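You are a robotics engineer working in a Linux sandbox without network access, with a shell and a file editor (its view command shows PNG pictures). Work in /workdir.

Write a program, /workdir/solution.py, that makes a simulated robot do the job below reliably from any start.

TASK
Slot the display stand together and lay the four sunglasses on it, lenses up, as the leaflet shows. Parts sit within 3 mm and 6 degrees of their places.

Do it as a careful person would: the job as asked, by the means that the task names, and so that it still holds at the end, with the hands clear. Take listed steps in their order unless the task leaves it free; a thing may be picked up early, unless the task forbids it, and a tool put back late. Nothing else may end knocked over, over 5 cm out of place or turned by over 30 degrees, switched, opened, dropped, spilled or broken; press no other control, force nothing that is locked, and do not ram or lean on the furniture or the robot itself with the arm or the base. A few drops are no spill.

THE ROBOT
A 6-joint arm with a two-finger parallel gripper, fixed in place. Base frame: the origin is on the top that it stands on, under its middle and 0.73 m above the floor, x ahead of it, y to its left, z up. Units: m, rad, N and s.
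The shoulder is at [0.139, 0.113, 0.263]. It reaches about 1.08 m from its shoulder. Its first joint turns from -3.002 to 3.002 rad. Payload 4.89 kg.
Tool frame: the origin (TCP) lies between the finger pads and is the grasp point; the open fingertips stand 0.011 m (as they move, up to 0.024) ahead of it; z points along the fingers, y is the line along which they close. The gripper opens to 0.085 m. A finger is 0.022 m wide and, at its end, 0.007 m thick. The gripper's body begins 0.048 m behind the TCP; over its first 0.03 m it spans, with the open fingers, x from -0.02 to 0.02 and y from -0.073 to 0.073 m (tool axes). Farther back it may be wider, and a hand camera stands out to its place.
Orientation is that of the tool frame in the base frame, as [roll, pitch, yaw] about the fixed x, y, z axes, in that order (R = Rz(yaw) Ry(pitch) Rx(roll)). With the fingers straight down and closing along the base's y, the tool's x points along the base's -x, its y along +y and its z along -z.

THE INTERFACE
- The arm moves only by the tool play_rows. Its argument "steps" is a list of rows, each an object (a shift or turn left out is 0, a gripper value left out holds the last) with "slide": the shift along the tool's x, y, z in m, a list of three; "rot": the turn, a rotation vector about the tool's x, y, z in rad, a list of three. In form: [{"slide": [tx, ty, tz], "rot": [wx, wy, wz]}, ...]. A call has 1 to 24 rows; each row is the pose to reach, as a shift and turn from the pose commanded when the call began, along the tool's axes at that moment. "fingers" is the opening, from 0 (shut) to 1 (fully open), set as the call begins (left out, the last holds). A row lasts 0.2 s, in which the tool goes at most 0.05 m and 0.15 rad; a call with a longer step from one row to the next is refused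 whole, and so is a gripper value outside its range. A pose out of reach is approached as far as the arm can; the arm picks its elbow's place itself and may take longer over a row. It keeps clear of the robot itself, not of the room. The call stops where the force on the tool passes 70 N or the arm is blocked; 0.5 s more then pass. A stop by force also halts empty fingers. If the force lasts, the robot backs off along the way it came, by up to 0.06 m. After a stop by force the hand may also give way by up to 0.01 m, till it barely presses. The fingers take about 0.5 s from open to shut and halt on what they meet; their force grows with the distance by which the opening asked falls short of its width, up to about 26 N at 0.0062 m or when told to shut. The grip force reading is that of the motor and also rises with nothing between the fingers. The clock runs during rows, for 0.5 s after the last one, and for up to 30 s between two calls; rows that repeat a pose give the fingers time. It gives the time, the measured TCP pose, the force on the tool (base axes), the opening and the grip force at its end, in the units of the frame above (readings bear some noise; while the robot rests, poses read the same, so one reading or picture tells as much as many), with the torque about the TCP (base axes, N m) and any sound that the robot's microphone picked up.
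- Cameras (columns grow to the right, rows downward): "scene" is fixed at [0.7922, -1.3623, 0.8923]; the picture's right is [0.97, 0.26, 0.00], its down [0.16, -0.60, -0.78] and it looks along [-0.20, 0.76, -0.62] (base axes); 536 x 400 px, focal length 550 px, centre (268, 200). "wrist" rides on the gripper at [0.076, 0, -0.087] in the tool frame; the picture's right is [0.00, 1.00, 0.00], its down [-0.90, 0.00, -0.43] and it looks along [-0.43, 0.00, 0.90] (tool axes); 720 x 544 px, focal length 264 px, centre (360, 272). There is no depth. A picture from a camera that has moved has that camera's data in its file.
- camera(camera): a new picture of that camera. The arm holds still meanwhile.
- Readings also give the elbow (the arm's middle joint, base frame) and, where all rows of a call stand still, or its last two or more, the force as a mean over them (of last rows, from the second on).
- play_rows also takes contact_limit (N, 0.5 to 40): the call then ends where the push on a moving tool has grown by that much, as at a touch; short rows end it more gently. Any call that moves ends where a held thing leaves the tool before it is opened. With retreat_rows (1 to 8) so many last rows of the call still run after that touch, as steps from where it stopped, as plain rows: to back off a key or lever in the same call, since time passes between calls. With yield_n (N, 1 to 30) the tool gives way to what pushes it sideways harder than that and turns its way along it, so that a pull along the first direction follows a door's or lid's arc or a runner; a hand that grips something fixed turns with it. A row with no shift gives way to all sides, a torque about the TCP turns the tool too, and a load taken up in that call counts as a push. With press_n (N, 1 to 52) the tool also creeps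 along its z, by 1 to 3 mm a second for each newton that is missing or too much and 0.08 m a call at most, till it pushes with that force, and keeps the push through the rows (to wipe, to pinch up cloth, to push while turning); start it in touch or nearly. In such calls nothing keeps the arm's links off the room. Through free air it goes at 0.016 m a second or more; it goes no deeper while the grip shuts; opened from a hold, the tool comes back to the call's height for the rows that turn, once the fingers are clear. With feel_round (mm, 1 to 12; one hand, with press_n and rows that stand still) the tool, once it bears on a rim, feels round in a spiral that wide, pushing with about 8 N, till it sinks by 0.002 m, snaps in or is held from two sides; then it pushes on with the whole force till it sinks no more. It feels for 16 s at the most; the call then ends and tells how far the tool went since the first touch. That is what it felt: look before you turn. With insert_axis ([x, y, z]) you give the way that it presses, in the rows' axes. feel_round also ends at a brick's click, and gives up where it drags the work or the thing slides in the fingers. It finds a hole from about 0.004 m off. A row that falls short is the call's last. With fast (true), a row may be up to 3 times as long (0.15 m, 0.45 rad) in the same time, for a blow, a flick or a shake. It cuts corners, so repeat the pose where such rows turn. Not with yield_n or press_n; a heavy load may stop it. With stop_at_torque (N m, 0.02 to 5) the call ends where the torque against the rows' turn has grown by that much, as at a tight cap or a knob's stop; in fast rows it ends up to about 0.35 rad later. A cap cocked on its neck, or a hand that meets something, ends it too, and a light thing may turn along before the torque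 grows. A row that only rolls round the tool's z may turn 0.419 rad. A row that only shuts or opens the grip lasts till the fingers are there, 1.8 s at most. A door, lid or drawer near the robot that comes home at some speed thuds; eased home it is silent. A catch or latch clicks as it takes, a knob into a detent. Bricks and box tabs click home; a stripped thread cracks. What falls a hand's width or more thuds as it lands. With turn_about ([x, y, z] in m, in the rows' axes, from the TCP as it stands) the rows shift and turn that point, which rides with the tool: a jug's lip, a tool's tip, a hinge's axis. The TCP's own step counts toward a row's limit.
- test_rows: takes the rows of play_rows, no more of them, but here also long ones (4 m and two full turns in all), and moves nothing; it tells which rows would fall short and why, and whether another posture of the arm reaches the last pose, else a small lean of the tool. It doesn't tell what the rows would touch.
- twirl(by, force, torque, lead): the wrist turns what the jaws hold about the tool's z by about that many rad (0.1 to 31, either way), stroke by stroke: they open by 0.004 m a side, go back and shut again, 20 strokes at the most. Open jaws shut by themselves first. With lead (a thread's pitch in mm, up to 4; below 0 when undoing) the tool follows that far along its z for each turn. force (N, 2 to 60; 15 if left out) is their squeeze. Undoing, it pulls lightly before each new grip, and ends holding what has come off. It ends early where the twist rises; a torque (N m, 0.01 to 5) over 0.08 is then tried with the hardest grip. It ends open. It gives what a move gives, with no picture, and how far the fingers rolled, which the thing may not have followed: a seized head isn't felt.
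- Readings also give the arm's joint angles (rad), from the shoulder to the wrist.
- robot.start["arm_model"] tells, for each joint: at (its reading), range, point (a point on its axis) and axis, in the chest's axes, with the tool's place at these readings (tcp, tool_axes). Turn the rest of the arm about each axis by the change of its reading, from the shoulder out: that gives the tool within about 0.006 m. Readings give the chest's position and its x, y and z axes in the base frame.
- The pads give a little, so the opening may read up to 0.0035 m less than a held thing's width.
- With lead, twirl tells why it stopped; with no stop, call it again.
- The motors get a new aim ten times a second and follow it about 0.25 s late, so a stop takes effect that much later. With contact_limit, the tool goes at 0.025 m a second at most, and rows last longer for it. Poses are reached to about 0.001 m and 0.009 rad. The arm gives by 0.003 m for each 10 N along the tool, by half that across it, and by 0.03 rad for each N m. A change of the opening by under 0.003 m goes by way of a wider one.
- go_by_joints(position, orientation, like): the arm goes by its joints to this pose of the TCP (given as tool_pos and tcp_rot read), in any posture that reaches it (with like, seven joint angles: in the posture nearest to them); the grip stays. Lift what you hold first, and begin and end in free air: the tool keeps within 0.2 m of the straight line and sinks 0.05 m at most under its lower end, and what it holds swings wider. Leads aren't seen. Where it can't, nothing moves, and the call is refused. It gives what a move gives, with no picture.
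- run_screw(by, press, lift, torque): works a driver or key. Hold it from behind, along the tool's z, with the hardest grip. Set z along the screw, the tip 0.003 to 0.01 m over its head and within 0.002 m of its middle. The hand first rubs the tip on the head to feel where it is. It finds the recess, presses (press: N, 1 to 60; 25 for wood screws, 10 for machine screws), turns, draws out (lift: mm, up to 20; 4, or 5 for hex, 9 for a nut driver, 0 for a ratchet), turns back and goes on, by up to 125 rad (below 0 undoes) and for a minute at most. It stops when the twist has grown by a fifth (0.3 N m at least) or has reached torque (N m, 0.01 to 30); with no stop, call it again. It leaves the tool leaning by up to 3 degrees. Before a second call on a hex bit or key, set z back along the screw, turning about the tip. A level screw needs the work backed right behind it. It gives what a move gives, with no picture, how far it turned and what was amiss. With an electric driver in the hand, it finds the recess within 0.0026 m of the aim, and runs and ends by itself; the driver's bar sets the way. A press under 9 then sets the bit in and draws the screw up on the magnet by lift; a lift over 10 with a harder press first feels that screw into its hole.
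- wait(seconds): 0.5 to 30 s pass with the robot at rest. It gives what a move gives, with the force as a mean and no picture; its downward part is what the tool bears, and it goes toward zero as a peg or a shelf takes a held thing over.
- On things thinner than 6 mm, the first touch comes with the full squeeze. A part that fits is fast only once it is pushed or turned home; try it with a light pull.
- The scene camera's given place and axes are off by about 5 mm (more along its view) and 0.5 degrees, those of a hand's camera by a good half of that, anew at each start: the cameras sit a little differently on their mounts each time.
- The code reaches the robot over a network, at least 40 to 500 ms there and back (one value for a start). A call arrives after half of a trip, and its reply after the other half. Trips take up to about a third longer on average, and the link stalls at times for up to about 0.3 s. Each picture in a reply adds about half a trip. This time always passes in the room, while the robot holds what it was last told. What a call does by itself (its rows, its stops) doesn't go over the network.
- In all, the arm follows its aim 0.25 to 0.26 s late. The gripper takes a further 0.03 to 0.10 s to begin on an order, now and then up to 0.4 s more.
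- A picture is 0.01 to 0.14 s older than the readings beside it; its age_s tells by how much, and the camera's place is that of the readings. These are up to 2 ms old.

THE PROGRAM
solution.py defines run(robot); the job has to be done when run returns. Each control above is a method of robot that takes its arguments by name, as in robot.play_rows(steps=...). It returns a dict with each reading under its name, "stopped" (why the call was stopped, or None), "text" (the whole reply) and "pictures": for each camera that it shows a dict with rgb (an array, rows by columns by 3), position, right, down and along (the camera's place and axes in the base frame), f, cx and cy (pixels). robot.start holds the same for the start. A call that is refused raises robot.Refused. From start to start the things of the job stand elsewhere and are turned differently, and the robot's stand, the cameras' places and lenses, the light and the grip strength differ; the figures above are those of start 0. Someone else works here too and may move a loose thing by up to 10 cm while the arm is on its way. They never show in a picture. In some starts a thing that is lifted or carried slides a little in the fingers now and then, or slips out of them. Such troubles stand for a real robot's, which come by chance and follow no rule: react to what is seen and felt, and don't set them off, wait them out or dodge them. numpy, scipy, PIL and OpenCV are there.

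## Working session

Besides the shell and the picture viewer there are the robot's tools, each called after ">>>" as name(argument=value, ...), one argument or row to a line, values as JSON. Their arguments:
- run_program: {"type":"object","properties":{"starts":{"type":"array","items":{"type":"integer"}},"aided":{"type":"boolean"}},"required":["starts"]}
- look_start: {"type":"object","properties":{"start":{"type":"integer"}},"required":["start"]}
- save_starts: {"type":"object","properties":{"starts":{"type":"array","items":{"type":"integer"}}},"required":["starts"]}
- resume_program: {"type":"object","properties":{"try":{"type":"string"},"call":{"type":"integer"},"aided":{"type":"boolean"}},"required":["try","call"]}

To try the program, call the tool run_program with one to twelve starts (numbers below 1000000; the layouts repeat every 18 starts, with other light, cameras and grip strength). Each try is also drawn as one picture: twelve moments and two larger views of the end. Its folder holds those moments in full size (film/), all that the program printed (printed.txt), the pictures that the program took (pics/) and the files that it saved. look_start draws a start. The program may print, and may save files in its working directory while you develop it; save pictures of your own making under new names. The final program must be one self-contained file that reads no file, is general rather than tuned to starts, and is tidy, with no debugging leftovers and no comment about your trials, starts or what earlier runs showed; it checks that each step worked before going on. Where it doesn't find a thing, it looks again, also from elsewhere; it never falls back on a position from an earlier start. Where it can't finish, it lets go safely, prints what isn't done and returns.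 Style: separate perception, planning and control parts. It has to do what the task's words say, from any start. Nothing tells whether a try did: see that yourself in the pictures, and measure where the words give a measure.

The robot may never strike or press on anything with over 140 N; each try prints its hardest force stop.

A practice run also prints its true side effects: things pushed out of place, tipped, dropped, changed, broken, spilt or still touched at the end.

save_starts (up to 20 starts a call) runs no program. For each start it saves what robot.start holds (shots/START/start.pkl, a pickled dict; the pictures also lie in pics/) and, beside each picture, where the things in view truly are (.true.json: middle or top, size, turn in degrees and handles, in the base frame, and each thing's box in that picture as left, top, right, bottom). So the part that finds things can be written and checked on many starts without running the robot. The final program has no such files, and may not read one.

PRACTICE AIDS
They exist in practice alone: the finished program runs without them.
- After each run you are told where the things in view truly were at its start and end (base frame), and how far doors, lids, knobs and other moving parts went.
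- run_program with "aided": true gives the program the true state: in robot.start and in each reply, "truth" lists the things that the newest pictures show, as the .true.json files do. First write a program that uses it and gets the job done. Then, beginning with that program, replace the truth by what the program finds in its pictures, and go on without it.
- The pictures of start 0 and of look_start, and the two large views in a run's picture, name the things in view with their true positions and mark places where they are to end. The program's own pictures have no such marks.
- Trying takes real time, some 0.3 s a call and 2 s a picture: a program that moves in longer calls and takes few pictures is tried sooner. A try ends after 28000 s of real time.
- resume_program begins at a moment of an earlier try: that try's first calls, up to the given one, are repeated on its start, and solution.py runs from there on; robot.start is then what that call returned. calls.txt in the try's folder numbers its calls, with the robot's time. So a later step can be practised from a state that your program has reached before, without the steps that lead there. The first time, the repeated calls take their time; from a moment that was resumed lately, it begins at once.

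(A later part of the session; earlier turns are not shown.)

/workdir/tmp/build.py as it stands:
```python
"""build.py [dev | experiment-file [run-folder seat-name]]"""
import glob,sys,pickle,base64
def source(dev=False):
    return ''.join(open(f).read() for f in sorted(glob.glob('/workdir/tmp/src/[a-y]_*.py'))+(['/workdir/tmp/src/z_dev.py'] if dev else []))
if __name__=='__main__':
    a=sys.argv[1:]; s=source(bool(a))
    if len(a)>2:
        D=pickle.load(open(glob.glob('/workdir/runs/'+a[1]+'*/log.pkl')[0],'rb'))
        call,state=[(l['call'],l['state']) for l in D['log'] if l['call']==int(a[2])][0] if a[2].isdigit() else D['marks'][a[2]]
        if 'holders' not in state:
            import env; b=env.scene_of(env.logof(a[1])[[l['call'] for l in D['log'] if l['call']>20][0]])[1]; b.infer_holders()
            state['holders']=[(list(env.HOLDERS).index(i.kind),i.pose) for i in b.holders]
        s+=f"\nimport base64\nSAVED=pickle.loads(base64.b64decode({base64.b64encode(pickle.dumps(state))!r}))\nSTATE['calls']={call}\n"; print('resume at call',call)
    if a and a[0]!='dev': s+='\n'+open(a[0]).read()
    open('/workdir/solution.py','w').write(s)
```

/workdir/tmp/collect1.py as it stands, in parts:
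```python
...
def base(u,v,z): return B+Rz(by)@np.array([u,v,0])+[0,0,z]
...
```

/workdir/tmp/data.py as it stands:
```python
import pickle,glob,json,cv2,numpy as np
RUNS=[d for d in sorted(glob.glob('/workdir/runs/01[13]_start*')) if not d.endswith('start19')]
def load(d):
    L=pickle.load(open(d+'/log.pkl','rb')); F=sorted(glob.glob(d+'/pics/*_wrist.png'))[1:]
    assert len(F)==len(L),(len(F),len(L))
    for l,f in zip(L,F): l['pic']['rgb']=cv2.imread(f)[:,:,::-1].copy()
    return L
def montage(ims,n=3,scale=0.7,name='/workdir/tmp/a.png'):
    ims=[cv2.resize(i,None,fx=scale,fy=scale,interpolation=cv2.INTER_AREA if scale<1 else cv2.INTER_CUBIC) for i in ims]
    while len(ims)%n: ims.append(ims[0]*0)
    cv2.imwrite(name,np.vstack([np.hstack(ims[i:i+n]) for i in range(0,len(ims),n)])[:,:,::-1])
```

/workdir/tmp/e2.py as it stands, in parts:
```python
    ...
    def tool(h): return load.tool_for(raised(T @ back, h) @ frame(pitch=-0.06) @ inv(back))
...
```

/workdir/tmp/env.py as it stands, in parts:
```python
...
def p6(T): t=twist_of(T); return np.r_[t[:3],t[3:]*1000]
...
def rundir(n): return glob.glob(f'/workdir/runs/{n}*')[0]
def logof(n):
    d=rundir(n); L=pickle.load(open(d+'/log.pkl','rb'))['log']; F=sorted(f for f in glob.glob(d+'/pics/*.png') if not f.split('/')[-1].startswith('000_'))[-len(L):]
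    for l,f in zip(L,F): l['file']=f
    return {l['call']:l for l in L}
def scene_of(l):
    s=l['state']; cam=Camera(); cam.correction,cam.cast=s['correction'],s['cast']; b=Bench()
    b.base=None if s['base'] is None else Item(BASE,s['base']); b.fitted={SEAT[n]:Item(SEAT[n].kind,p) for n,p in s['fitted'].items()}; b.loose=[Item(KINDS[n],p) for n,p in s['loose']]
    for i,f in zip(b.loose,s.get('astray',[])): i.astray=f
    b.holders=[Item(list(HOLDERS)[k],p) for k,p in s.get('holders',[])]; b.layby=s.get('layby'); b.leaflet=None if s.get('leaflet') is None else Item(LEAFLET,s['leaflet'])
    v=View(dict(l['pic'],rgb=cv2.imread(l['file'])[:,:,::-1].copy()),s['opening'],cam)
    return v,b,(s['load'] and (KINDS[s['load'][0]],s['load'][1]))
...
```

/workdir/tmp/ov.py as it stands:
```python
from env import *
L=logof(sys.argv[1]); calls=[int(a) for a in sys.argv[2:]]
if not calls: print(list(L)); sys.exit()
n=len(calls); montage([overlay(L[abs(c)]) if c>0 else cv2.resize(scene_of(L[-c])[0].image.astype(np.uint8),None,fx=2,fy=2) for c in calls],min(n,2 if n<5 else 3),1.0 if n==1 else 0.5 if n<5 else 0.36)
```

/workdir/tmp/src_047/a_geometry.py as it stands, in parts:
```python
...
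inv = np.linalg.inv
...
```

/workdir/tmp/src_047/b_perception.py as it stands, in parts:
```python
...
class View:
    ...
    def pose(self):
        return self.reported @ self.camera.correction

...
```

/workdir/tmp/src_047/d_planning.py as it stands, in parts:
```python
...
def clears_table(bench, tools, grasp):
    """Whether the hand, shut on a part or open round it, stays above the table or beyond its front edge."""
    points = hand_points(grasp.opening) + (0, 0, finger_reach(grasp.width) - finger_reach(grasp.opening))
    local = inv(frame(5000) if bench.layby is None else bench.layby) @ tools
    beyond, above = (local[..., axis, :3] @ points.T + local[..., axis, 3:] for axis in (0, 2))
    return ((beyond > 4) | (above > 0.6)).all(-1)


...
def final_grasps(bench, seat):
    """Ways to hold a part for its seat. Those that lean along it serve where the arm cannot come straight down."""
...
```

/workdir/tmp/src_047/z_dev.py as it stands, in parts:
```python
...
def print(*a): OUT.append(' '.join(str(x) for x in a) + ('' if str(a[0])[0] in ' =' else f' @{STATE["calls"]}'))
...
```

>>> run_program(
  starts=[72,73,74,75,76,77,78,79,80,81,82,83],
  aided=true,
)

```text
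start 72: the program ran to its end; ended at 2697 s after 1016 calls; force stops 0; side effects: none; picture: runs/047_start72/film.png
truly, at the start (base frame, m): stand base middle [0.474, -0.379, 0.009], turned 88.0 degrees; stepped cheek middle [0.426, -0.081, 0.057], turned 83.0 degrees; forked post middle [0.598, -0.095, 0.075], turned 83.0 degrees; stepped cheek middle [0.43, -0.045, 0.057], turned 83.0 degrees; forked post middle [0.605, -0.039, 0.075], turned 83.0 degrees; mirror sign middle [0.453, -0.01, 0.054], turned 173.0 degrees; front rail middle [0.533, -0.707, 0.018], turned 180.0 degrees; shelf board middle [0.518, -0.61, 0.015], turned 177.0 degrees; white sunglasses middle [0.542, -0.157, 0.013], turned -176.0 degrees; front rail middle [0.361, -0.705, 0.018], turned 180.0 degrees; shelf board middle [0.333, -0.6, 0.015], turned 177.0 degrees; green sunglasses middle [0.335, -0.231, 0.013], turned 175.0 degrees; front rail middle [0.534, -0.671, 0.018], turned 180.0 degrees; shelf board middle [0.523, -0.531, 0.015], turned 177.0 degrees; purple sunglasses middle [0.495, -0.228, 0.013], turned 178.0 degrees; front rail middle [0.362, -0.669, 0.018], turned 180.0 degrees
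truly, at the end (base frame, m): stand base middle [0.474, -0.379, 0.009], turned 88.0 degrees; stepped cheek middle [0.486, -0.329, 0.057], turned 88.0 degrees; forked post middle [0.598, -0.095, 0.075], turned 83.0 degrees; stepped cheek middle [0.482, -0.429, 0.057], turned 88.0 degrees; forked post middle [0.606, -0.04, 0.075], turned 83.0 degrees; mirror sign middle [0.453, -0.01, 0.054], turned 173.0 degrees; front rail middle [0.541, -0.381, 0.06], turned 88.0 degrees; shelf board middle [0.518, -0.61, 0.015], turned 177.0 degrees; white sunglasses middle [0.542, -0.157, 0.013], turned -176.0 degrees; front rail middle [0.361, -0.705, 0.018], turned 180.0 degrees; shelf board middle [0.333, -0.6, 0.015], turned 177.0 degrees; green sunglasses middle [0.335, -0.231, 0.013], turned 175.0 degrees; front rail middle [0.604, -0.383, 0.038], turned 88.0 degrees; shelf board middle [0.523, -0.531, 0.015], turned 177.0 degrees; purple sunglasses middle [0.495, -0.228, 0.013], turned 178.0 degrees; front rail middle [0.532, 0.035, 0.003], turned 160.0 degrees
rail of step 3: the fingers met something on the way to the rail @272
rail of step 3: the fingers met something on the way to the rail @293
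rail of step 3: the rail slipped out of the fingers @342
rail of step 3: no good hold on the rail was found @500
rail of step 3: no good hold on the rail was found @670
rail of step 3: no good hold on the rail was found @842
rail of step 3: no good hold on the rail was found @1014
Not done: rail of step 3, rail of step 4, board of step 1, board of step 2, board of step 3, board of step 4, first post, second post, sign, white sunglasses, green sunglasses, purple sunglasses, yellow sunglasses @1016
end calls 1016 clock 2697.0 cpu 429 @1016

start 73: the program ran to its end; ended at 1261 s after 483 calls; force stops 0; side effects: none; picture: runs/047_start73/film.png
truly, at the start (base frame, m): stand base middle [0.455, -0.432, 0.009], turned 89.0 degrees; stepped cheek middle [0.304, -0.116, 0.057], turned 76.0 degrees; forked post middle [0.473, -0.149, 0.075], turned 76.0 degrees; stepped cheek middle [0.312, -0.081, 0.057], turned 76.0 degrees; forked post middle [0.487, -0.095, 0.075], turned 76.0 degrees; mirror sign middle [0.339, -0.049, 0.054], turned 166.0 degrees; front rail middle [0.521, -0.758, 0.018], turned 180.0 degrees; shelf board middle [0.54, -0.666, 0.015], turned 178.0 degrees; white sunglasses middle [0.531, -0.231, 0.013], turned 178.0 degrees; front rail middle [0.349, -0.758, 0.018], turned 180.0 degrees; shelf board middle [0.354, -0.66, 0.015], turned 178.0 degrees; green sunglasses middle [0.343, -0.29, 0.013], turned -179.0 degrees; front rail middle [0.521, -0.722, 0.018], turned 180.0 degrees; shelf board middle [0.543, -0.586, 0.015], turned 178.0 degrees; purple sunglasses middle [0.507, -0.295, 0.013], turned 174.0 degrees; front rail middle [0.349, -0.722, 0.018], turned 180.0 degrees
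truly, at the end (base frame, m): stand base middle [0.455, -0.432, 0.009], turned 88.0 degrees; stepped cheek middle [0.466, -0.383, 0.057], turned 88.0 degrees; forked post middle [0.324, -0.357, 0.076], turned 89.0 degrees; stepped cheek middle [0.463, -0.483, 0.057], turned 88.0 degrees; forked post middle [0.32, -0.501, 0.076], turned 88.0 degrees; mirror sign middle [0.322, -0.429, 0.172], turned 88.0 degrees; front rail middle [0.522, -0.434, 0.06], turned 88.0 degrees; shelf board middle [0.367, -0.43, 0.107], turned -91.0 degrees; white sunglasses middle [0.556, -0.436, 0.057], turned 87.0 degrees; front rail middle [0.397, -0.431, 0.104], turned 88.0 degrees; shelf board middle [0.43, -0.432, 0.085], turned 88.0 degrees; green sunglasses middle [0.493, -0.434, 0.079], turned 87.0 degrees; front rail middle [0.585, -0.436, 0.038], turned 88.0 degrees; shelf board middle [0.556, -0.435, 0.041], turned 88.0 degrees; purple sunglasses middle [0.43, -0.433, 0.101], turned 87.0 degrees; front rail middle [0.459, -0.433, 0.082], turned 88.0 degrees
white sunglasses: the fingers missed the white sunglasses @374
The stand is complete. @483
end calls 483 clock 1261.1 cpu 142 @483

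start 74: the program ran to its end; ended at 2629 s after 1131 calls; force stops 0; side effects: none; picture: runs/047_start74/film.png
truly, at the start (base frame, m): stand base middle [0.435, -0.34, 0.009], turned 89.0 degrees; stepped cheek middle [0.422, -0.014, 0.057], turned 89.0 degrees; forked post middle [0.595, -0.01, 0.075], turned 89.0 degrees; stepped cheek middle [0.423, 0.022, 0.057], turned 89.0 degrees; forked post middle [0.596, 0.046, 0.075], turned 89.0 degrees; mirror sign middle [0.441, 0.059, 0.054], turned 179.0 degrees; front rail middle [0.535, -0.67, 0.018], turned 180.0 degrees; shelf board middle [0.534, -0.576, 0.015], turned 178.0 degrees; white sunglasses middle [0.518, -0.125, 0.013], turned 177.0 degrees; front rail middle [0.363, -0.668, 0.018], turned 180.0 degrees; shelf board middle [0.348, -0.569, 0.015], turned 178.0 degrees; green sunglasses middle [0.34, -0.204, 0.013], turned 172.0 degrees; front rail middle [0.536, -0.634, 0.018], turned 180.0 degrees; shelf board middle [0.537, -0.496, 0.015], turned 178.0 degrees; purple sunglasses middle [0.546, -0.19, 0.013], turned -171.0 degrees; front rail middle [0.364, -0.632, 0.018], turned 180.0 degrees
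truly, at the end (base frame, m): stand base middle [0.435, -0.34, 0.009], turned 89.0 degrees; stepped cheek middle [0.445, -0.29, 0.057], turned 89.0 degrees; forked post middle [0.303, -0.266, 0.076], turned 89.0 degrees; stepped cheek middle [0.444, -0.39, 0.057], turned 89.0 degrees; forked post middle [0.301, -0.41, 0.076], turned 89.0 degrees; mirror sign middle [0.302, -0.338, 0.172], turned 89.0 degrees; front rail middle [0.376, -0.339, 0.104], turned 89.0 degrees; shelf board middle [0.347, -0.339, 0.107], turned 89.0 degrees; white sunglasses middle [0.537, -0.341, 0.057], turned 89.0 degrees; front rail middle [0.439, -0.34, 0.082], turned 89.0 degrees; shelf board middle [0.41, -0.34, 0.085], turned 89.0 degrees; green sunglasses middle [0.474, -0.34, 0.079], turned 88.0 degrees; front rail middle [0.565, -0.342, 0.038], turned 89.0 degrees; shelf board middle [0.536, -0.341, 0.041], turned 90.0 degrees; purple sunglasses middle [0.41, -0.34, 0.101], turned 89.0 degrees; front rail middle [0.502, -0.341, 0.06], turned 89.0 degrees
yellow sunglasses: no good hold on the yellow sunglasses was found @643
yellow sunglasses: no good hold on the yellow sunglasses was found @723
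yellow sunglasses: no good hold on the yellow sunglasses was found @805
yellow sunglasses: no good hold on the yellow sunglasses was found @886
yellow sunglasses: no good hold on the yellow sunglasses was found @967
yellow sunglasses: no good hold on the yellow sunglasses was found @1048
yellow sunglasses: no good hold on the yellow sunglasses was found @1129
Not done: yellow sunglasses @1131
end calls 1131 clock 2629.2 cpu 383 @1131

start 75: the simulator could not run this start; take another

start 76: the program ran to its end; ended at 2836 s after 1157 calls; force stops 0; side effects: none; picture: runs/047_start76/film.png
truly, at the start (base frame, m): stand base middle [0.375, -0.38, 0.009], turned 86.0 degrees; stepped cheek middle [0.33, -0.057, 0.057], turned 85.0 degrees; forked post middle [0.503, -0.066, 0.075], turned 85.0 degrees; stepped cheek middle [0.333, -0.022, 0.057], turned 85.0 degrees; forked post middle [0.508, -0.01, 0.075], turned 85.0 degrees; mirror sign middle [0.355, 0.014, 0.054], turned 175.0 degrees; front rail middle [0.47, -0.715, 0.018], turned -179.0 degrees; shelf board middle [0.476, -0.611, 0.015], turned -178.0 degrees; white sunglasses middle [0.508, -0.135, 0.013], turned 178.0 degrees; front rail middle [0.298, -0.718, 0.018], turned -179.0 degrees; shelf board middle [0.29, -0.618, 0.015], turned -178.0 degrees; green sunglasses middle [0.263, -0.243, 0.013], turned -178.0 degrees; front rail middle [0.469, -0.679, 0.018], turned -179.0 degrees; shelf board middle [0.473, -0.531, 0.015], turned -178.0 degrees; purple sunglasses middle [0.442, -0.237, 0.013], turned 175.0 degrees; front rail middle [0.297, -0.682, 0.018], turned -179.0 degrees
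truly, at the end (base frame, m): stand base middle [0.374, -0.38, 0.009], turned 86.0 degrees; stepped cheek middle [0.387, -0.331, 0.057], turned 86.0 degrees; forked post middle [0.247, -0.298, 0.076], turned 86.0 degrees; stepped cheek middle [0.38, -0.43, 0.057], turned 86.0 degrees; forked post middle [0.236, -0.441, 0.076], turned 86.0 degrees; mirror sign middle [0.242, -0.37, 0.172], turned 86.0 degrees; front rail middle [0.379, -0.38, 0.082], turned 86.0 degrees; shelf board middle [0.286, -0.373, 0.107], turned 86.0 degrees; white sunglasses middle [0.475, -0.388, 0.057], turned 85.0 degrees; front rail middle [0.316, -0.375, 0.104], turned 86.0 degrees; shelf board middle [0.349, -0.378, 0.085], turned 85.0 degrees; green sunglasses middle [0.411, -0.383, 0.079], turned 85.0 degrees; front rail middle [0.504, -0.39, 0.038], turned 86.0 degrees; shelf board middle [0.475, -0.388, 0.041], turned 85.0 degrees; purple sunglasses middle [0.349, -0.378, 0.101], turned 85.0 degrees; front rail middle [0.441, -0.385, 0.06], turned 86.0 degrees
yellow sunglasses: no good hold on the yellow sunglasses was found @674
yellow sunglasses: no good hold on the yellow sunglasses was found @754
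yellow sunglasses: no good hold on the yellow sunglasses was found @834
yellow sunglasses: no good hold on the yellow sunglasses was found @915
yellow sunglasses: no good hold on the yellow sunglasses was found @995
yellow sunglasses: no good hold on the yellow sunglasses was found @1075
yellow sunglasses: no good hold on the yellow sunglasses was found @1155
Not done: yellow sunglasses @1157
end calls 1157 clock 2836.2 cpu 398 @1157

start 77: the simulator could not run this start; take another

start 78: the program ran to its end; ended at 1266 s after 528 calls; force stops 0; side effects: none; picture: runs/047_start78/film.png
truly, at the start (base frame, m): stand base middle [0.3, -0.427, 0.009], turned 95.0 degrees; stepped cheek middle [0.301, -0.137, 0.057], turned 100.0 degrees; forked post middle [0.47, -0.099, 0.075], turned 100.0 degrees; stepped cheek middle [0.294, -0.101, 0.057], turned 100.0 degrees; forked post middle [0.46, -0.043, 0.075], turned 100.0 degrees; mirror sign middle [0.306, -0.061, 0.054], turned -170.0 degrees; front rail middle [0.421, -0.758, 0.018], turned 180.0 degrees; shelf board middle [0.429, -0.653, 0.015], turned -177.0 degrees; white sunglasses middle [0.439, -0.225, 0.013], turned 173.0 degrees; front rail middle [0.249, -0.758, 0.018], turned 180.0 degrees; shelf board middle [0.243, -0.662, 0.015], turned -177.0 degrees; green sunglasses middle [0.246, -0.283, 0.013], turned -173.0 degrees; front rail middle [0.421, -0.722, 0.018], turned 180.0 degrees; shelf board middle [0.425, -0.573, 0.015], turned -177.0 degrees; purple sunglasses middle [0.42, -0.287, 0.013], turned -178.0 degrees; front rail middle [0.249, -0.722, 0.018], turned 180.0 degrees
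truly, at the end (base frame, m): stand base middle [0.299, -0.427, 0.009], turned 95.0 degrees; stepped cheek middle [0.305, -0.376, 0.057], turned 95.0 degrees; forked post middle [0.161, -0.366, 0.076], turned 94.0 degrees; stepped cheek middle [0.313, -0.476, 0.057], turned 95.0 degrees; forked post middle [0.172, -0.509, 0.076], turned 95.0 degrees; mirror sign middle [0.167, -0.437, 0.172], turned 94.0 degrees; front rail middle [0.241, -0.432, 0.104], turned 95.0 degrees; shelf board middle [0.211, -0.434, 0.107], turned 94.0 degrees; white sunglasses middle [0.4, -0.418, 0.057], turned 94.0 degrees; front rail middle [0.304, -0.427, 0.082], turned 95.0 degrees; shelf board middle [0.274, -0.429, 0.085], turned 95.0 degrees; green sunglasses middle [0.337, -0.424, 0.079], turned 94.0 degrees; front rail middle [0.429, -0.417, 0.038], turned 94.0 degrees; shelf board middle [0.4, -0.419, 0.041], turned 94.0 degrees; purple sunglasses middle [0.275, -0.429, 0.101], turned 94.0 degrees; front rail middle [0.366, -0.422, 0.06], turned 95.0 degrees
rail of step 4: the rail slipped out of the fingers @165
board of step 2: the board slipped out of the fingers @232
yellow sunglasses: the yellow sunglasses is not where it was @483
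The stand is complete. @528
end calls 528 clock 1265.8 cpu 168 @528

start 79: the simulator could not run this start; take another

start 80: the program did not end by itself; ended at 34 s after 14 calls; force stops 0; side effects: none; picture: runs/047_start80/film.png
truly, at the start (base frame, m): stand base middle [0.44, -0.44, 0.009], turned 90.0 degrees; stepped cheek middle [0.421, -0.157, 0.057], turned 90.0 degrees; forked post middle [0.594, -0.149, 0.075], turned 90.0 degrees; stepped cheek middle [0.421, -0.121, 0.057], turned 90.0 degrees; forked post middle [0.594, -0.093, 0.075], turned 90.0 degrees; mirror sign middle [0.439, -0.084, 0.054], turned -180.0 degrees; front rail middle [0.51, -0.76, 0.018], turned 179.0 degrees; shelf board middle [0.542, -0.658, 0.015], turned 179.0 degrees; white sunglasses middle [0.539, -0.22, 0.013], turned -168.0 degrees; front rail middle [0.338, -0.757, 0.018], turned 179.0 degrees; shelf board middle [0.356, -0.654, 0.015], turned 179.0 degrees; green sunglasses middle [0.353, -0.284, 0.013], turned 172.0 degrees; front rail middle [0.51, -0.724, 0.018], turned 179.0 degrees; shelf board middle [0.543, -0.578, 0.015], turned 179.0 degrees; purple sunglasses middle [0.545, -0.289, 0.013], turned 177.0 degrees; front rail middle [0.338, -0.721, 0.018], turned 179.0 degrees
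truly, at the end (base frame, m): stand base middle [0.44, -0.44, 0.009], turned 90.0 degrees; stepped cheek middle [0.421, -0.157, 0.057], turned 90.0 degrees; forked post middle [0.594, -0.149, 0.075], turned 90.0 degrees; stepped cheek middle [0.421, -0.121, 0.057], turned 90.0 degrees; forked post middle [0.594, -0.093, 0.075], turned 90.0 degrees; mirror sign middle [0.439, -0.084, 0.054], turned -180.0 degrees; front rail middle [0.51, -0.76, 0.018], turned 179.0 degrees; shelf board middle [0.542, -0.658, 0.015], turned 179.0 degrees; white sunglasses middle [0.539, -0.22, 0.013], turned -168.0 degrees; front rail middle [0.338, -0.757, 0.018], turned 179.0 degrees; shelf board middle [0.356, -0.654, 0.015], turned 179.0 degrees; green sunglasses middle [0.353, -0.284, 0.013], turned 172.0 degrees; front rail middle [0.51, -0.724, 0.018], turned 179.0 degrees; shelf board middle [0.543, -0.578, 0.015], turned 179.0 degrees; purple sunglasses middle [0.545, -0.289, 0.013], turned 177.0 degrees; front rail middle [0.338, -0.721, 0.018], turned 179.0 degrees

start 81: the simulator could not run this start; take another

start 82: the simulator could not run this start; take another

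start 83: the program ran to its end; ended at 1238 s after 516 calls; force stops 0; side effects: none; picture: runs/047_start83/film.png
truly, at the start (base frame, m): stand base middle [0.347, -0.384, 0.009], turned 92.0 degrees; stepped cheek middle [0.328, -0.071, 0.057], turned 87.0 degrees; forked post middle [0.501, -0.074, 0.075], turned 87.0 degrees; stepped cheek middle [0.33, -0.035, 0.057], turned 87.0 degrees; forked post middle [0.504, -0.018, 0.075], turned 87.0 degrees; mirror sign middle [0.35, 0.001, 0.054], turned 177.0 degrees; front rail middle [0.394, -0.707, 0.018], turned -178.0 degrees; shelf board middle [0.428, -0.602, 0.015], turned -179.0 degrees; white sunglasses middle [0.433, -0.168, 0.013], turned 179.0 degrees; front rail middle [0.222, -0.714, 0.018], turned -178.0 degrees; shelf board middle [0.242, -0.606, 0.015], turned -179.0 degrees; green sunglasses middle [0.22, -0.25, 0.013], turned 179.0 degrees; front rail middle [0.392, -0.671, 0.018], turned -178.0 degrees; shelf board middle [0.426, -0.522, 0.015], turned -179.0 degrees; purple sunglasses middle [0.414, -0.237, 0.013], turned -176.0 degrees; front rail middle [0.22, -0.678, 0.018], turned -178.0 degrees
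truly, at the end (base frame, m): stand base middle [0.346, -0.384, 0.009], turned 92.0 degrees; stepped cheek middle [0.353, -0.334, 0.057], turned 92.0 degrees; forked post middle [0.21, -0.317, 0.076], turned 92.0 degrees; stepped cheek middle [0.357, -0.433, 0.057], turned 92.0 degrees; forked post middle [0.216, -0.461, 0.076], turned 92.0 degrees; mirror sign middle [0.213, -0.389, 0.172], turned 92.0 degrees; front rail middle [0.413, -0.382, 0.06], turned 92.0 degrees; shelf board middle [0.258, -0.387, 0.107], turned 92.0 degrees; white sunglasses middle [0.446, -0.38, 0.057], turned 92.0 degrees; front rail middle [0.287, -0.386, 0.104], turned -88.0 degrees; shelf board middle [0.321, -0.385, 0.085], turned 92.0 degrees; green sunglasses middle [0.383, -0.383, 0.079], turned 92.0 degrees; front rail middle [0.476, -0.379, 0.038], turned 92.0 degrees; shelf board middle [0.447, -0.38, 0.041], turned 92.0 degrees; purple sunglasses middle [0.32, -0.386, 0.101], turned 91.0 degrees; front rail middle [0.35, -0.384, 0.082], turned -88.0 degrees
The stand is complete. @516
end calls 516 clock 1237.4 cpu 142 @516
```

```bash
cd /workdir; free -g; nproc; cat /sys/fs/cgroup/memory.max /sys/fs/cgroup/memory.events /sys/fs/cgroup/memory.peak 2>/dev/null; ls -la runs/047_start80 runs/047_start75; cat runs/047_start80/printed.txt; tail -3 runs/047_start80/calls.txt; df -h /workdir | tail -1
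```

```text
               total        used        free      shared  buff/cache   available
Mem:               3           0           3           0           0           3
Swap:              0           0           0
2
runs/047_start75:
total 124
drwxr-xr-x   4 agent agent   4096 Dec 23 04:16 .
drwxr-xr-x 112 agent agent   4096 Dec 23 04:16 ..
drwxr-xr-x   2 agent agent   4096 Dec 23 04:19 .link
drwxr-xr-x   2 agent agent   4096 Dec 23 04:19 pics
-rw-r--r--   1 agent agent      0 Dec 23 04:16 printed.txt
-rw-r--r--   1 agent agent 106525 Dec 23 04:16 solution.py

runs/047_start80:
total 1244
drwxr-xr-x   4 agent agent    4096 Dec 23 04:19 .
drwxr-xr-x 112 agent agent    4096 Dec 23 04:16 ..
-rw-r--r--   1 agent agent     250 Jan  1  1970 calls.txt
drwxr-xr-x   2 agent agent    4096 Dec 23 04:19 film
-rw-r--r--   1 agent agent 1140543 Jan  1  1970 film.png
drwxr-xr-x   2 agent agent    4096 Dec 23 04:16 pics
-rw-r--r--   1 agent agent       0 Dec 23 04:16 printed.txt
-rw-r--r--   1 agent agent  106525 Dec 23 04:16 solution.py
12 29.4 s camera
13 34.1 s play_rows
14 34.2 s camera
/dev/vda        252G  3.8G   78G   5% /
```

```bash
cd /workdir; grep -v "^    \(refine\|search\|length\)" runs/047_start74/trace.txt | sed -n '/== yellow/,/@643/p' | cut -c1-200 | awk '/test/{n++; if(n>3) next} !/test/{n=0} {print}' | head -70
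```

```text
== yellow sunglasses call 450 clock 1047.5 cpu 120
    layby [649.1 234.7   0.   -0.   -0.   -1.8]
    test 456 4 [338.7 -85.2  30.9] [  7.5   0.3 -99.7] [-99.4  -7.9  -7.5] 0.9 would fall short: row 3, 4 (row 3: the arm would meet the robot's body; short by 0.006 m and 0.0 rad; no clear posture re
    test 457 4 [272.6 -90.1  26. ] [  7.5   0.3 -99.7] [-99.4  -7.9  -7.5] 1.18 would fall short: row 3, 4 (row 3: the arm would meet the robot's body; short by 0.095 m and 0.0 rad; another posture of
    test 458 6 [338.7 -85.2  30.9] [  7.5   0.3 -99.7] [99.4  7.9  7.5] -2.24 would fall short: row 5, 6 (row 5: the arm would meet the robot's body; short by 0.008 m and 0.0 rad; no clear posture rea
    grasp False 35 [35. -0. 31.] [-19.   0. -98.] cost 0.12 room 27.4 at [312.9 -90.8   9.8] tilt 0.19
    fingers 0 35.0 [ 0.4 -0.1  0.7]
    fingers 45 44.8 [ 0.5 -0.5  0.3]
  laid 485 [-120.9    1.6    3.1   -0.     0.   349.1] tool [-79.6  16.3  74.8] [-17.6  -6.5 -98.2]
  examine 489 True [529.3 234.6   9.8] [94.5 32.7 -0.1] [ -0.6   2.1 100. ]
    grasp False 35 [32. -0. 31.] [   7.    0. -100.] cost 0.02 room 20.0 at [529.3 234.6   9.8] tilt 0.08
    way out [0. 0.]
    fingers 0 34.4 [ 0.9  0.1 -0.5]
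    fingers 45 44.8 [-0.8 -0.7  0.2]
  laid 502 [-120.9    1.6    3.1   -0.     0.   349.1] tool [-93.7  10.9  75.9] [  7.3   2.6 -99.7]
  examine 506 True [529.7 235.5   9.5] [94.4 33.1 -0.1] [ -0.4   1.2 100. ]
    grasp False 35 [32. -0. 31.] [   7.    0. -100.] cost 0.02 room 20.0 at [529.7 235.5   9.5] tilt 0.08
    way out [0. 0.]
    fingers 0 34.9 [ 0.4 -0.7  0.4]
    fingers 45 44.9 [ 0.8 -0.1 -0.1]
  laid 520 [-120.9    1.6    3.1   -0.     0.   349.1] tool [-93.9  10.2  76.3] [  7.3   2.5 -99.7]
  examine 524 True [529.2 235.5   9.5] [94.4 33.1  0.2] [ -0.3   0.1 100. ]
    grasp False 35 [32. -0. 31.] [   7.    0. -100.] cost 0.02 room 20.0 at [529.2 235.5   9.5] tilt 0.08
    way out [ 0. -0.]
    fingers 0 34.6 [0.5 0.4 0.1]
    fingers 45 44.9 [ 0.9 -0.5  0.5]
  laid 538 [-120.9    1.6    3.1   -0.     0.   349.1] tool [-94.2  10.9  76.6] [  7.5   2.8 -99.7]
yellow sunglasses: no good hold on the yellow sunglasses was found @538
  examine 552 True [529.  234.8   9.3] [94.4 32.9  0.1] [ -0.6   1.4 100. ]
    grasp False 35 [32. -0. 31.] [   7.    0. -100.] cost 0.02 room 20.0 at [529.  234.8   9.3] tilt 0.08
    way out [ 0. -0.]
    fingers 0 34.2 [ 0.1 -0.6  0.7]
    ! 561 ['stopped in row 1: the held thing left the tool; the commanded pose is now the measured one']
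yellow sunglasses: the yellow sunglasses slipped out of the fingers @561
    anyway ['1.00,1.00*0.74/265', '1.00,1.00*0.73/265', '1.00,1.00*0.73/265'] [541.6 239.9   0.1]
  examine 575 True [542.  238.8   9.4] [96.4 26.7  0.2] [ -0.4   0.9 100. ]
    grasp False 35 [32. -0. 31.] [   7.    0. -100.] cost 0.02 room 20.0 at [542.  238.8   9.4] tilt 0.08
    way out [ 0. -0.]
    fingers 0 34.5 [-0.2  0.8  0.7]
    fingers 45 44.8 [ 0.3 -0.5  0. ]
  laid 589 [-120.9    1.6    3.1   -0.     0.   349.1] tool [-95.1  11.3  75.1] [  7.3   2.3 -99.7]
  examine 593 True [528.6 235.5   9.8] [94.6 32.3 -0.1] [ -0.2   0.9 100. ]
    grasp False 35 [32. -0. 31.] [   7.    0. -100.] cost 0.02 room 20.0 at [528.6 235.5   9.8] tilt 0.07
    way out [ 0. -0.]
    fingers 0 35.1 [-0.5  0.5  0.3]
    fingers 45 44.9 [0.2 0.7 0. ]
  laid 607 [-120.9    1.6    3.1   -0.     0.   349.1] tool [-93.9  11.6  76.8] [  7.    2.6 -99.7]
  examine 611 True [528.8 235.5   9.8] [94.6 32.5 -0.1] [ -0.5   1.7 100. ]
    grasp False 35 [32. -0. 31.] [   7.    0. -100.] cost 0.02 room 20.0 at [528.8 235.5   9.8] tilt 0.08
    way out [0. 0.]
    fingers 0 34.7 [-1.1 -0.5  0.4]
    fingers 45 44.7 [-0.5  0.4  0.5]
  laid 625 [-120.9    1.6    3.1   -0.     0.   349.1] tool [-94.6  11.1  75.4] [  6.6   2.2 -99.8]
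  examine 629 True [528.8 235.4   9.9] [94.6 32.4 -0.2] [ -0.4   1.6 100. ]
    grasp False 35 [32. -0. 31.] [   7.    0. -100.] cost 0.02 room 20.0 at [528.8 235.4   9.9] tilt 0.08
    way out [0. 0.]
    fingers 0 34.8 [0.4 0.2 0.4]
    fingers 45 44.7 [-0.4  0.1  0.1]
  laid 643 [-120.9    1.6    3.1   -0.     0.   349.1] tool [-93.8  11.2  74.8] [  7.6   2.4 -99.7]
yellow sunglasses: no good hold on the yellow sunglasses was found @643
```

```bash
cd /workdir/tmp; dmesg 2>/dev/null | grep -i "oom\|killed" | tail -5; cat surveys.py | head -40; grep -h -A12 "== yellow" ../runs/047_start{73,78,83}/trace.txt ../runs/046_start6[2358]/trace.txt | grep "grasp T" | cut -c1-120; cat > t74.py <<'E'
from env import *
for run in ('047_start74','047_start76','047_start73'):
    D=pickle.load(open(rundir(run)+'/log.pkl','rb')); L=logof(run)
    c=min(k for k in L if k>D['marks']['yellow sunglasses'][0]); v,b,h=scene_of(L[c]); seat=SEAT['yellow sunglasses']
    for n in ('sign','board of step 4','rail of step 4','first post','second post'): print(n,p6(inv(b.base.pose@SEAT[n].place)@b.fitted[SEAT[n]].pose))
    G=sorted(final_grasps(b,seat),key=lambda g:g.cost); print(run,len(G))
    for g in G[:8]: print('  ',round(g.cost,2),g.tool[:3,3],100*g.tool[:3,2],clears_table(b,g.tool,g))
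E
python3 t74.py
```

```text
"""survey data of all runs: calibrates once and caches"""
from env import *
import os
NAMES={'stand base':'base','stepped cheek':'cheek','forked post':'post','mirror sign':'sign','front rail':'rail','shelf board':'board'}
def true_items(truth):
    out=[]
    for t in truth:
        n=NAMES.get(t['name'],t['name'])
        if n!='base' and n not in KINDS: continue
        k=BASE if n=='base' else KINDS[n]; c=1000*np.array(t['centre']); y=np.radians(t['yaw'])
        if k in (BASE,CHEEK,POST): y-=np.pi/2
        out.append(Item(k,frame(c[0],c[1],k.rest_height,yaw=y)))
    return out
def truth_of(start):
    d=json.load(open(f'/workdir/shots/{start%18}/pics/000_scene.true.json')); return true_items(d['things'])
def dirs(): return [d for d in sorted(glob.glob('/workdir/runs/0*_start*')) if (d.split('/')[-1][:3] in ('011','013','025') or int(d.split('/')[-1][:3])>=27) and not d.endswith('start19') and os.path.exists(d+'/log.pkl') and os.path.exists(d+'/pics/000_wrist.png')]
def raw_views(d,cam):
    L=pickle.load(open(d+'/log.pkl','rb')); L=L['log'] if isinstance(L,dict) else L
    F=sorted(f for f in glob.glob(d+'/pics/*_wrist.png') if not f.split('/')[-1].startswith('000_'))
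    return [View(dict(l['pic'],rgb=cv2.imread(f)[:,:,::-1].copy()),20,cam) for l,f in list(zip(L,F))[:6]]
CACHE='/workdir/tmp/cal.pkl'
def calibrated(d):
    C=pickle.load(open(CACHE,'rb')) if os.path.exists(CACHE) else {}
    cam=Camera(); V=raw_views(d,cam); b=Bench()
    if d not in C:
        b.spot_base(V[0]); b.calibrate(V[1:4],[V[0]]+V[4:]); C[d]=cam.correction,cam.cast,b.base.pose; pickle.dump(C,open(CACHE,'wb'))
    cam.correction,cam.cast,p=C[d]; b.base=Item(BASE,p); return b,V
if __name__=='__main__':
    out={}
    for d in dirs():
        start=int(d.split('start')[-1]); t=time.time()
        try: b,V=calibrated(d)
        except Setback as e: print(d,e); continue
        T=truth_of(start); msg=''
        for k in dict.fromkeys(s.kind for s in SEATS):
            b.spot_loose(k,[V[0]]+V[4:]); F=[i for i in b.loose if i.kind is k]
            if len(F)!=sum(s.kind is k for s in SEATS): msg+=f' {k.name} count {len(F)};'
            for u in T:
                if u.kind is k:
                    f=min(F,key=lambda i:distance(i.pose,u.pose)) if F else None
    grasp True 35 [33.  3. 33.] [  0. -30. -96.] cost 2.61 room 21.4 at [ 343.8 -223.3    9.7] tilt 0.3
    grasp True 35 [33.  3. 33.] [  0. -30. -96.] cost 2.26 room 22.4 at [ 279.  -218.6    9.8] tilt 0.3
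    grasp True 35 [33.  3. 33.] [  0. -30. -96.] cost 2.55 room 9.5 at [ 332.  -217.4    9.7] tilt 0.3
    grasp True 35 [33.  3. 33.] [  0. -30. -96.] cost 2.78 room 18.6 at [ 299.5 -188.9    9.8] tilt 0.3
    grasp True 35 [33.  3. 33.] [  0. -30. -96.] cost 2.42 room 19.5 at [ 320.  -199.9    9.7] tilt 0.3
sign [-0.98  0.3  -0.   -4.03 -0.   -0.1 ]
board of step 4 [-0.41  0.26 -0.    0.94  0.01  5.25]
rail of step 4 [ 0.51 -0.35  0.   -4.04 -0.03  9.98]
first post [ 0.3   0.22  0.   -0.51 -2.52 -0.6 ]
second post [ 0.09  0.18 -0.   -0.67 -1.07  2.8 ]
047_start74 22
   0.0 [32.83  3.79 31.35] [  0.   -35.23 -93.59] False
   0.24 [34.13  3.79 31.27] [-11.2  -35.23 -92.92] False
   0.28 [32.83  4.04 30.2 ] [  0.   -40.78 -91.31] False
   0.35 [31.53  3.79 31.27] [ 11.2  -35.23 -92.92] False
   0.68 [33.99  4.04 30.13] [-10.93 -40.78 -90.65] False
   0.84 [35.14  4.04 29.92] [-21.7  -40.78 -88.69] False
   0.85 [29.    3.79 30.65] [ 32.97 -35.23 -87.59] False
   0.96 [36.66  3.79 30.65] [-32.97 -35.23 -87.59] False
sign [-0.03  0.32 -0.   -2.65  0.   -2.22]
board of step 4 [-0.48  0.48 -0.   -1.35  0.   -5.56]
rail of step 4 [ 0.3   0.17 -0.   -1.43 -0.    3.59]
first post [ 0.22  0.51 -0.    0.25  0.49  0.86]
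second post [-0.27  0.23  0.   -1.11  1.05  2.35]
047_start76 22
   0.0 [32.83  3.79 31.35] [  0.   -35.23 -93.59] False
   0.23 [31.53  3.79 31.27] [ 11.2  -35.23 -92.92] False
   0.3 [34.13  3.79 31.27] [-11.2  -35.23 -92.92] False
   0.36 [32.83  4.04 30.2 ] [  0.   -40.78 -91.31] False
   0.71 [36.66  3.79 30.65] [-32.97 -35.23 -87.59] False
   0.84 [35.41  3.79 31.04] [-22.25 -35.23 -90.91] False
   0.86 [33.99  4.04 30.13] [-10.93 -40.78 -90.65] False
   0.9 [35.14  4.04 29.92] [-21.7  -40.78 -88.69] False
sign [-0.45 -0.1  -0.   -1.56  0.   -1.74]
board of step 4 [-0.4  -0.31  0.    3.19 -0.01 -7.18]
rail of step 4 [ 0.47 -0.39  0.   -0.84  0.   -7.25]
first post [-0.62  0.73  0.   -1.54 -1.7   2.47]
second post [-0.53  0.78 -0.   -1.6  -2.59 -1.48]
047_start73 23
   0.0 [32.83  3.79 31.35] [  0.   -35.23 -93.59] False
   0.12 [34.13  3.79 31.27] [-11.2  -35.23 -92.92] False
   0.12 [31.53  3.79 31.27] [ 11.2  -35.23 -92.92] False
   0.36 [36.66  3.79 30.65] [-32.97 -35.23 -87.59] False
   0.48 [35.41  3.79 31.04] [-22.25 -35.23 -90.91] False
   0.49 [32.83  4.04 30.2 ] [  0.   -40.78 -91.31] False
   0.57 [30.25  3.79 31.04] [ 22.25 -35.23 -90.91] False
   0.57 [29.    3.79 30.65] [ 32.97 -35.23 -87.59] False
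```

```bash
cd /workdir; grep -v "^    \(refine\|search\|length\)" runs/047_start72/trace.txt | sed -n '/== rail of step 3/,/@500/p' | cut -c1-210 | awk '/test/{n++; if(n>2) next} !/test/{n=0} {print}' | head -90
```

```text
== rail of step 3 call 137 clock 354.8 cpu 75
    grasp True 6 [ 0.  0. 20.] [   0.    0. -100.] cost 0.0 room 2.0 at [ 361.2 -668.8   17.5] tilt 0.01
    fingers 0 6.1 [-1.1 -0.4  0.6]
    ! 148 ['stopped in row 3: the held thing left the tool; the commanded pose is now the measured one']
rail of step 3: the rail slipped out of the fingers @148
    anyway ['0.91,0.90*0.96/606', '0.90,0.89*0.97/599', '0.90,0.90*0.96/604'] [ 479.4 -393.3   84.7]
  examine 159 True [ 479.1 -393.6   85. ] [13.4 99.1  0. ] [ 99.1 -13.4  -0. ]
    layby [648.8 162.7   0.   -0.   -0.   -0.6]
    grasp False 28 [ 64. -13.   0.] [  0. 100.  -0.] cost 0.02 room 12.0 at [ 479.1 -393.6   85. ] tilt 0.0
    way out [0. 0.]
    fingers 0 28.1 [0.1 0.7 0.4]
    test 168 8 [686.3 116.9  14. ] [-17.3  98.5  -0. ] [98.5 17.3 -0. ] -1.57 would fall short: row 5, 6, 7, 8 (row 5: joint 6 at its end (1 is at the shoulder); short by 0.029 m and 1.553 rad; another posture 
    test 169 8 [693.1 130.2  14. ] [-34.1  94.   -0. ] [94.  34.1  0. ] -1.57 would fall short: row 5, 6, 7, 8 (row 5: joint 6 at its end (1 is at the shoulder); short by 0.031 m and 1.676 rad; another posture 
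    fingers 38 38.4 [-0.1 -0.4 -0.2]
  laid 186 [  -34.8     0.4     3.  -1553.4   273.9  -273.9] tool [ 23.9 -20.9  60.3] [  -0.3    0.1 -100. ]
  examine 191 True [613.5 162.3   3. ] [ 94.  -34.1  -0. ] [34.1 94.   0. ]
    test 192 6 [668.  139.6  15.9] [  -0.    0. -100.] [ 94.  -34.1  -0. ] 2.78 would fall short: row 4, 5, 6 (row 4: joint 6 at its end (1 is at the shoulder); short by 0.002 m and 0.436 rad; another posture o
    test 193 6 [668.  139.6  20.9] [  -0.    0. -100.] [ 94.  -34.1  -0. ] 2.78 would fall short: row 4, 5, 6 (row 4: joint 6 at its end (1 is at the shoulder); short by 0.002 m and 0.436 rad; another posture o
    grasp False 28 [64. 22. -0.] [   0. -100.    0.] cost 0.17 room 20.0 at [613.5 162.3   3. ] tilt 0.0
    way out [0. 0.]
    fingers 0 28.1 [ 0.5  0.5 -0.5]
    test 201 7 [692.9 230.   14. ] [  -0.2 -100.     0. ] [100.   -0.2   0. ] 1.57 would fall short: row 5, 6, 7 (row 5: joint 5, 6 at its end (1 is at the shoulder); short by 0.003 m and 0.611 rad; another pos
    test 202 7 [702.9 230.   14. ] [  -0.2 -100.     0. ] [100.   -0.2   0. ] 1.57 would fall short: row 5, 6, 7 (row 5: joint 5, 6 at its end (1 is at the shoulder); short by 0.003 m and 0.611 rad; no clear po
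    fingers 38.1 37.8 [-0.4  0.7 -1. ]
  laid 211 [ -34.8   -0.4    3.  1531.6  410.4  410.4] tool [20.9 31.  70.4] [  -0.4    0.2 -100. ]
  examine 216 True [612.8 162.8   2.5] [-86.7 -49.9  -0.1] [ 49.7 -86.3  -9.3]
    test 217 6 [669.4 181.1   1.3] [-49.7  86.3   9.3] [86.7 49.9  0.1] -1.47 would fall short: row 4, 5, 6 (row 4: joint 6 at its end (1 is at the shoulder); short by 0.002 m and 1.134 rad; another posture of 
    test 218 6 [671.9 176.9   0.8] [-49.7  86.3   9.3] [86.7 49.9  0.1] -1.47 would fall short: row 4, 5, 6 (row 4: joint 6 at its end (1 is at the shoulder); short by 0.002 m and 1.152 rad; another posture of 
    grasp False 28 [64. 22. -0.] [   0. -100.    0.] cost 0.17 room 20.0 at [612.8 162.8   2.5] tilt 0.09
    way out [ 0. -0.]
    fingers 0 27.7 [-0.1  0.6  0.7]
    fingers 38 37.4 [0.  0.1 0.2]
  laid 241 [ -34.9   -0.5    3.  1566.4  137.   137. ] tool [27.9 10.2 70.4] [   0.2   -0.1 -100. ]
  examine 245 True [613.4 162.1   2.2] [98.3 18.5  0.3] [ 18.4 -97.9  -8.8]
    grasp False 6 [64.  0. 13.] [   0.    0. -100.] cost 0.1 room 47.6 at [613.4 162.1   2.2] tilt 1.66
    way out [ 0. -0.]
rail of step 3: the fingers met something on the way to the rail @251
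  examine 266 True [613.2 161.9   2.5] [98.3 18.4  0.2] [ 18.4 -97.8  -9.5]
    grasp False 6 [64.  0. 13.] [   0.    0. -100.] cost 0.1 room 47.3 at [613.2 161.9   2.5] tilt 1.67
    way out [0. 0.]
rail of step 3: the fingers met something on the way to the rail @272
  examine 287 True [613.2 161.9   2.7] [-98.3 -18.5  -0. ] [ 18.4 -97.8  -9.5]
    grasp False 6 [64.  0. 13.] [   0.    0. -100.] cost 0.1 room 47.4 at [613.2 161.9   2.7] tilt 1.67
    way out [0. 0.]
rail of step 3: the fingers met something on the way to the rail @293
  examine 308 True [613.4 161.8   2.6] [-98.3 -18.4   0.1] [ 18.4 -97.9  -9. ]
    test 309 6 [673.  158.6   1.2] [-18.4  97.9   9. ] [98.3 18.4 -0.1] -1.41 would fall short: row 4, 5, 6 (row 4: joint 6 at its end (1 is at the shoulder); short by 0.002 m and 0.873 rad; another posture of 
    test 310 6 [673.9 153.7   0.8] [-18.4  97.9   9. ] [98.3 18.4 -0.1] -1.41 would fall short: row 4, 5, 6 (row 4: joint 6 at its end (1 is at the shoulder); short by 0.002 m and 0.873 rad; another posture of 
    grasp False 6 [69.  0. 18.] [-26.   0. -97.] cost 0.28 room 20.0 at [613.4 161.8   2.6] tilt 1.66
    way out [-0.  0.]
    fingers 0 5.9 [ 0.2 -1.2  3.2]
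    fingers 16 16.1 [-0.8 -0.1 -0.4]
  laid 332 [-120.    -0.    14.    -0.    -0.  3141.6] tool [-200.8   -1.2   73.7] [ 26.2   0.  -96.5]
  examine 336 True [528.5 162.5  13.5] [100.   -0.3  -0. ] [  0.  -0. 100.]
    grasp True 6 [ 0.  0. 20.] [   0.    0. -100.] cost 0.0 room 20.0 at [528.5 162.5  13.5] tilt 0.0
    way out [0. 0.]
    fingers 0 6.0 [-0.8 -0.4 -0.8]
rail of step 3: the rail slipped out of the fingers @342
    ! 343 ['heard: thud', 'stopped in row 1: the held thing left the tool; the commanded pose is now the measured one']
    anyway ['0.94,0.91*0.95/420', '0.94,0.91*0.95/420', '0.94,0.91*0.95/422'] [531.7  35.6   2.4]
  examine 358 True [532.4  35.6   3. ] [ 94.1 -33.8  -0. ] [-33.8 -94.1   0. ]
    no grasp [532.4  35.6   3. ]
  shove 358 [616.7   8.5  25.4] [-18.8   6.8] room 2.9
  examine 371 True [532.4  35.6   3. ] [-94.1  33.8   0. ] [-33.8 -94.1   0. ]
    no grasp [532.4  35.6   3. ]
  shove 371 [616.7   8.5  25.4] [-18.8   6.8] room 2.8
  examine 384 True [526.2  37.8   3. ] [-94.1  33.9  -0. ] [-33.9 -94.1   0. ]
  examine 391 True [532.3  35.6   3. ] [-94.1  33.8   0. ] [-33.8 -94.1   0. ]
    no grasp [532.3  35.6   3. ]
  shove 391 [616.6   8.6  25.4] [-18.8   6.8] room 2.9
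  examine 404 True [525.9  38.1   3. ] [-94.2  33.6  -0. ] [-33.6 -94.2   0. ]
  examine 411 True [532.3  35.6   3. ] [-94.1  33.9   0. ] [-33.9 -94.1   0. ]
    no grasp [532.3  35.6   3. ]
  shove 411 [616.6   8.4  25.4] [-18.8   6.8] room 2.8
  examine 424 True [526.1  37.7   3. ] [ 94.1 -33.7   0. ] [-33.7 -94.1   0. ]
  examine 431 True [532.3  35.6   3. ] [ 94.1 -33.8  -0. ] [-33.8 -94.1   0. ]
    no grasp [532.3  35.6   3. ]
  shove 431 [616.6   8.5  25.4] [-18.8   6.8] room 2.8
  examine 444 True [525.9  38.    3. ] [-94.2  33.6  -0. ] [-33.6 -94.2   0. ]
  examine 451 True [532.4  35.5   3. ] [ 94.1 -33.8   0. ] [-33.8 -94.1   0. ]
    no grasp [532.4  35.5   3. ]
  shove 451 [616.7   8.4  25.4] [-18.8   6.8] room 2.8
  examine 464 True [525.6  38.2   3. ] [-94.1  33.8  -0. ] [-33.8 -94.1   0. ]
  examine 471 True [532.5  35.5   3. ] [ 94.1 -33.8   0. ] [-33.8 -94.1  -0. ]
    no grasp [532.5  35.5   3. ]
  shove 471 [616.5   7.   25.4] [-18.5   7.7] room 0.8
  examine 486 True [529.2  35.7   3. ] [ 94.1 -33.8   0. ] [33.8 94.1 -0. ]
  examine 493 True [532.6  35.5   3. ] [-94.1  33.7  -0. ] [-33.7 -94.1  -0. ]
    no grasp [532.6  35.5   3. ]
  shove 493 [616.7   7.   25.4] [-18.5   7.7] room 0.9
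```

```bash
cd /workdir/tmp; python3 ov.py 047_start72 | cut -c1-900; python3 ov.py 047_start72 243 245 356 358; sed -n '/examine 216/,/@251/p' ../runs/047_start72/trace.txt | grep -v test | tail -8 | cut -c1-150
```

```text
[3, 6, 8, 10, 12, 14, 16, 18, 27, 48, 50, 60, 75, 77, 86, 97, 99, 108, 137, 140, 151, 153, 155, 157, 159, 161, 189, 191, 214, 216, 243, 245, 256, 258, 260, 262, 264, 266, 277, 279, 281, 283, 285, 287, 298, 300, 302, 304, 306, 308, 334, 336, 346, 348, 350, 352, 354, 358, 367, 371, 380, 384, 387, 391, 400, 404, 407, 411, 420, 424, 427, 431, 440, 444, 447, 451, 460, 464, 467, 471, 482, 486, 489, 493, 504, 506, 508, 510, 512, 516, 519, 523, 532, 536, 539, 543, 552, 556, 559, 563, 572, 576, 579, 583, 592, 596, 599, 603, 612, 616, 619, 623, 632, 636, 639, 643, 652, 656, 659, 663, 674, 676, 678, 680, 682, 686, 689, 693, 702, 706, 709, 713, 722, 726, 729, 733, 744, 748, 751, 755, 764, 768, 771, 775, 784, 788, 791, 795, 804, 808, 811, 815, 824, 828, 831, 835, 846, 848, 850, 852, 854, 858, 861, 865, 874, 878, 881, 885, 896, 900, 903, 907, 916, 920, 923, 927, 936, 940, 943, 947, 956, 960, 963, 967,
    way out [ 0. -0.]
    fingers 0 27.7 [-0.1  0.6  0.7]
    fingers 38 37.4 [0.  0.1 0.2]
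  laid 241 [ -34.9   -0.5    3.  1566.4  137.   137. ] tool [27.9 10.2 70.4] [   0.2   -0.1 -100. ]
  examine 245 True [613.4 162.1   2.2] [98.3 18.5  0.3] [ 18.4 -97.9  -8.8]
    grasp False 6 [64.  0. 13.] [   0.    0. -100.] cost 0.1 room 47.6 at [613.4 162.1   2.2] tilt 1.66
    way out [ 0. -0.]
rail of step 3: the fingers met something on the way to the rail @251Traceback (most recent call last):
  File "/workdir/tmp/ov.py", line 4, in <module>
    n=len(calls); montage([overlay(L[abs(c)]) if c>0 else cv2.resize(scene_of(L[-c])[0].image.astype(np.uint8),None,fx=2,fy=2) for c in calls],min(n,2 if n<5 else 3),1.0 if n==1 else 0.5 if n<5 else 0.36)
                                   ~^^^^^^^^
KeyError: 356
```

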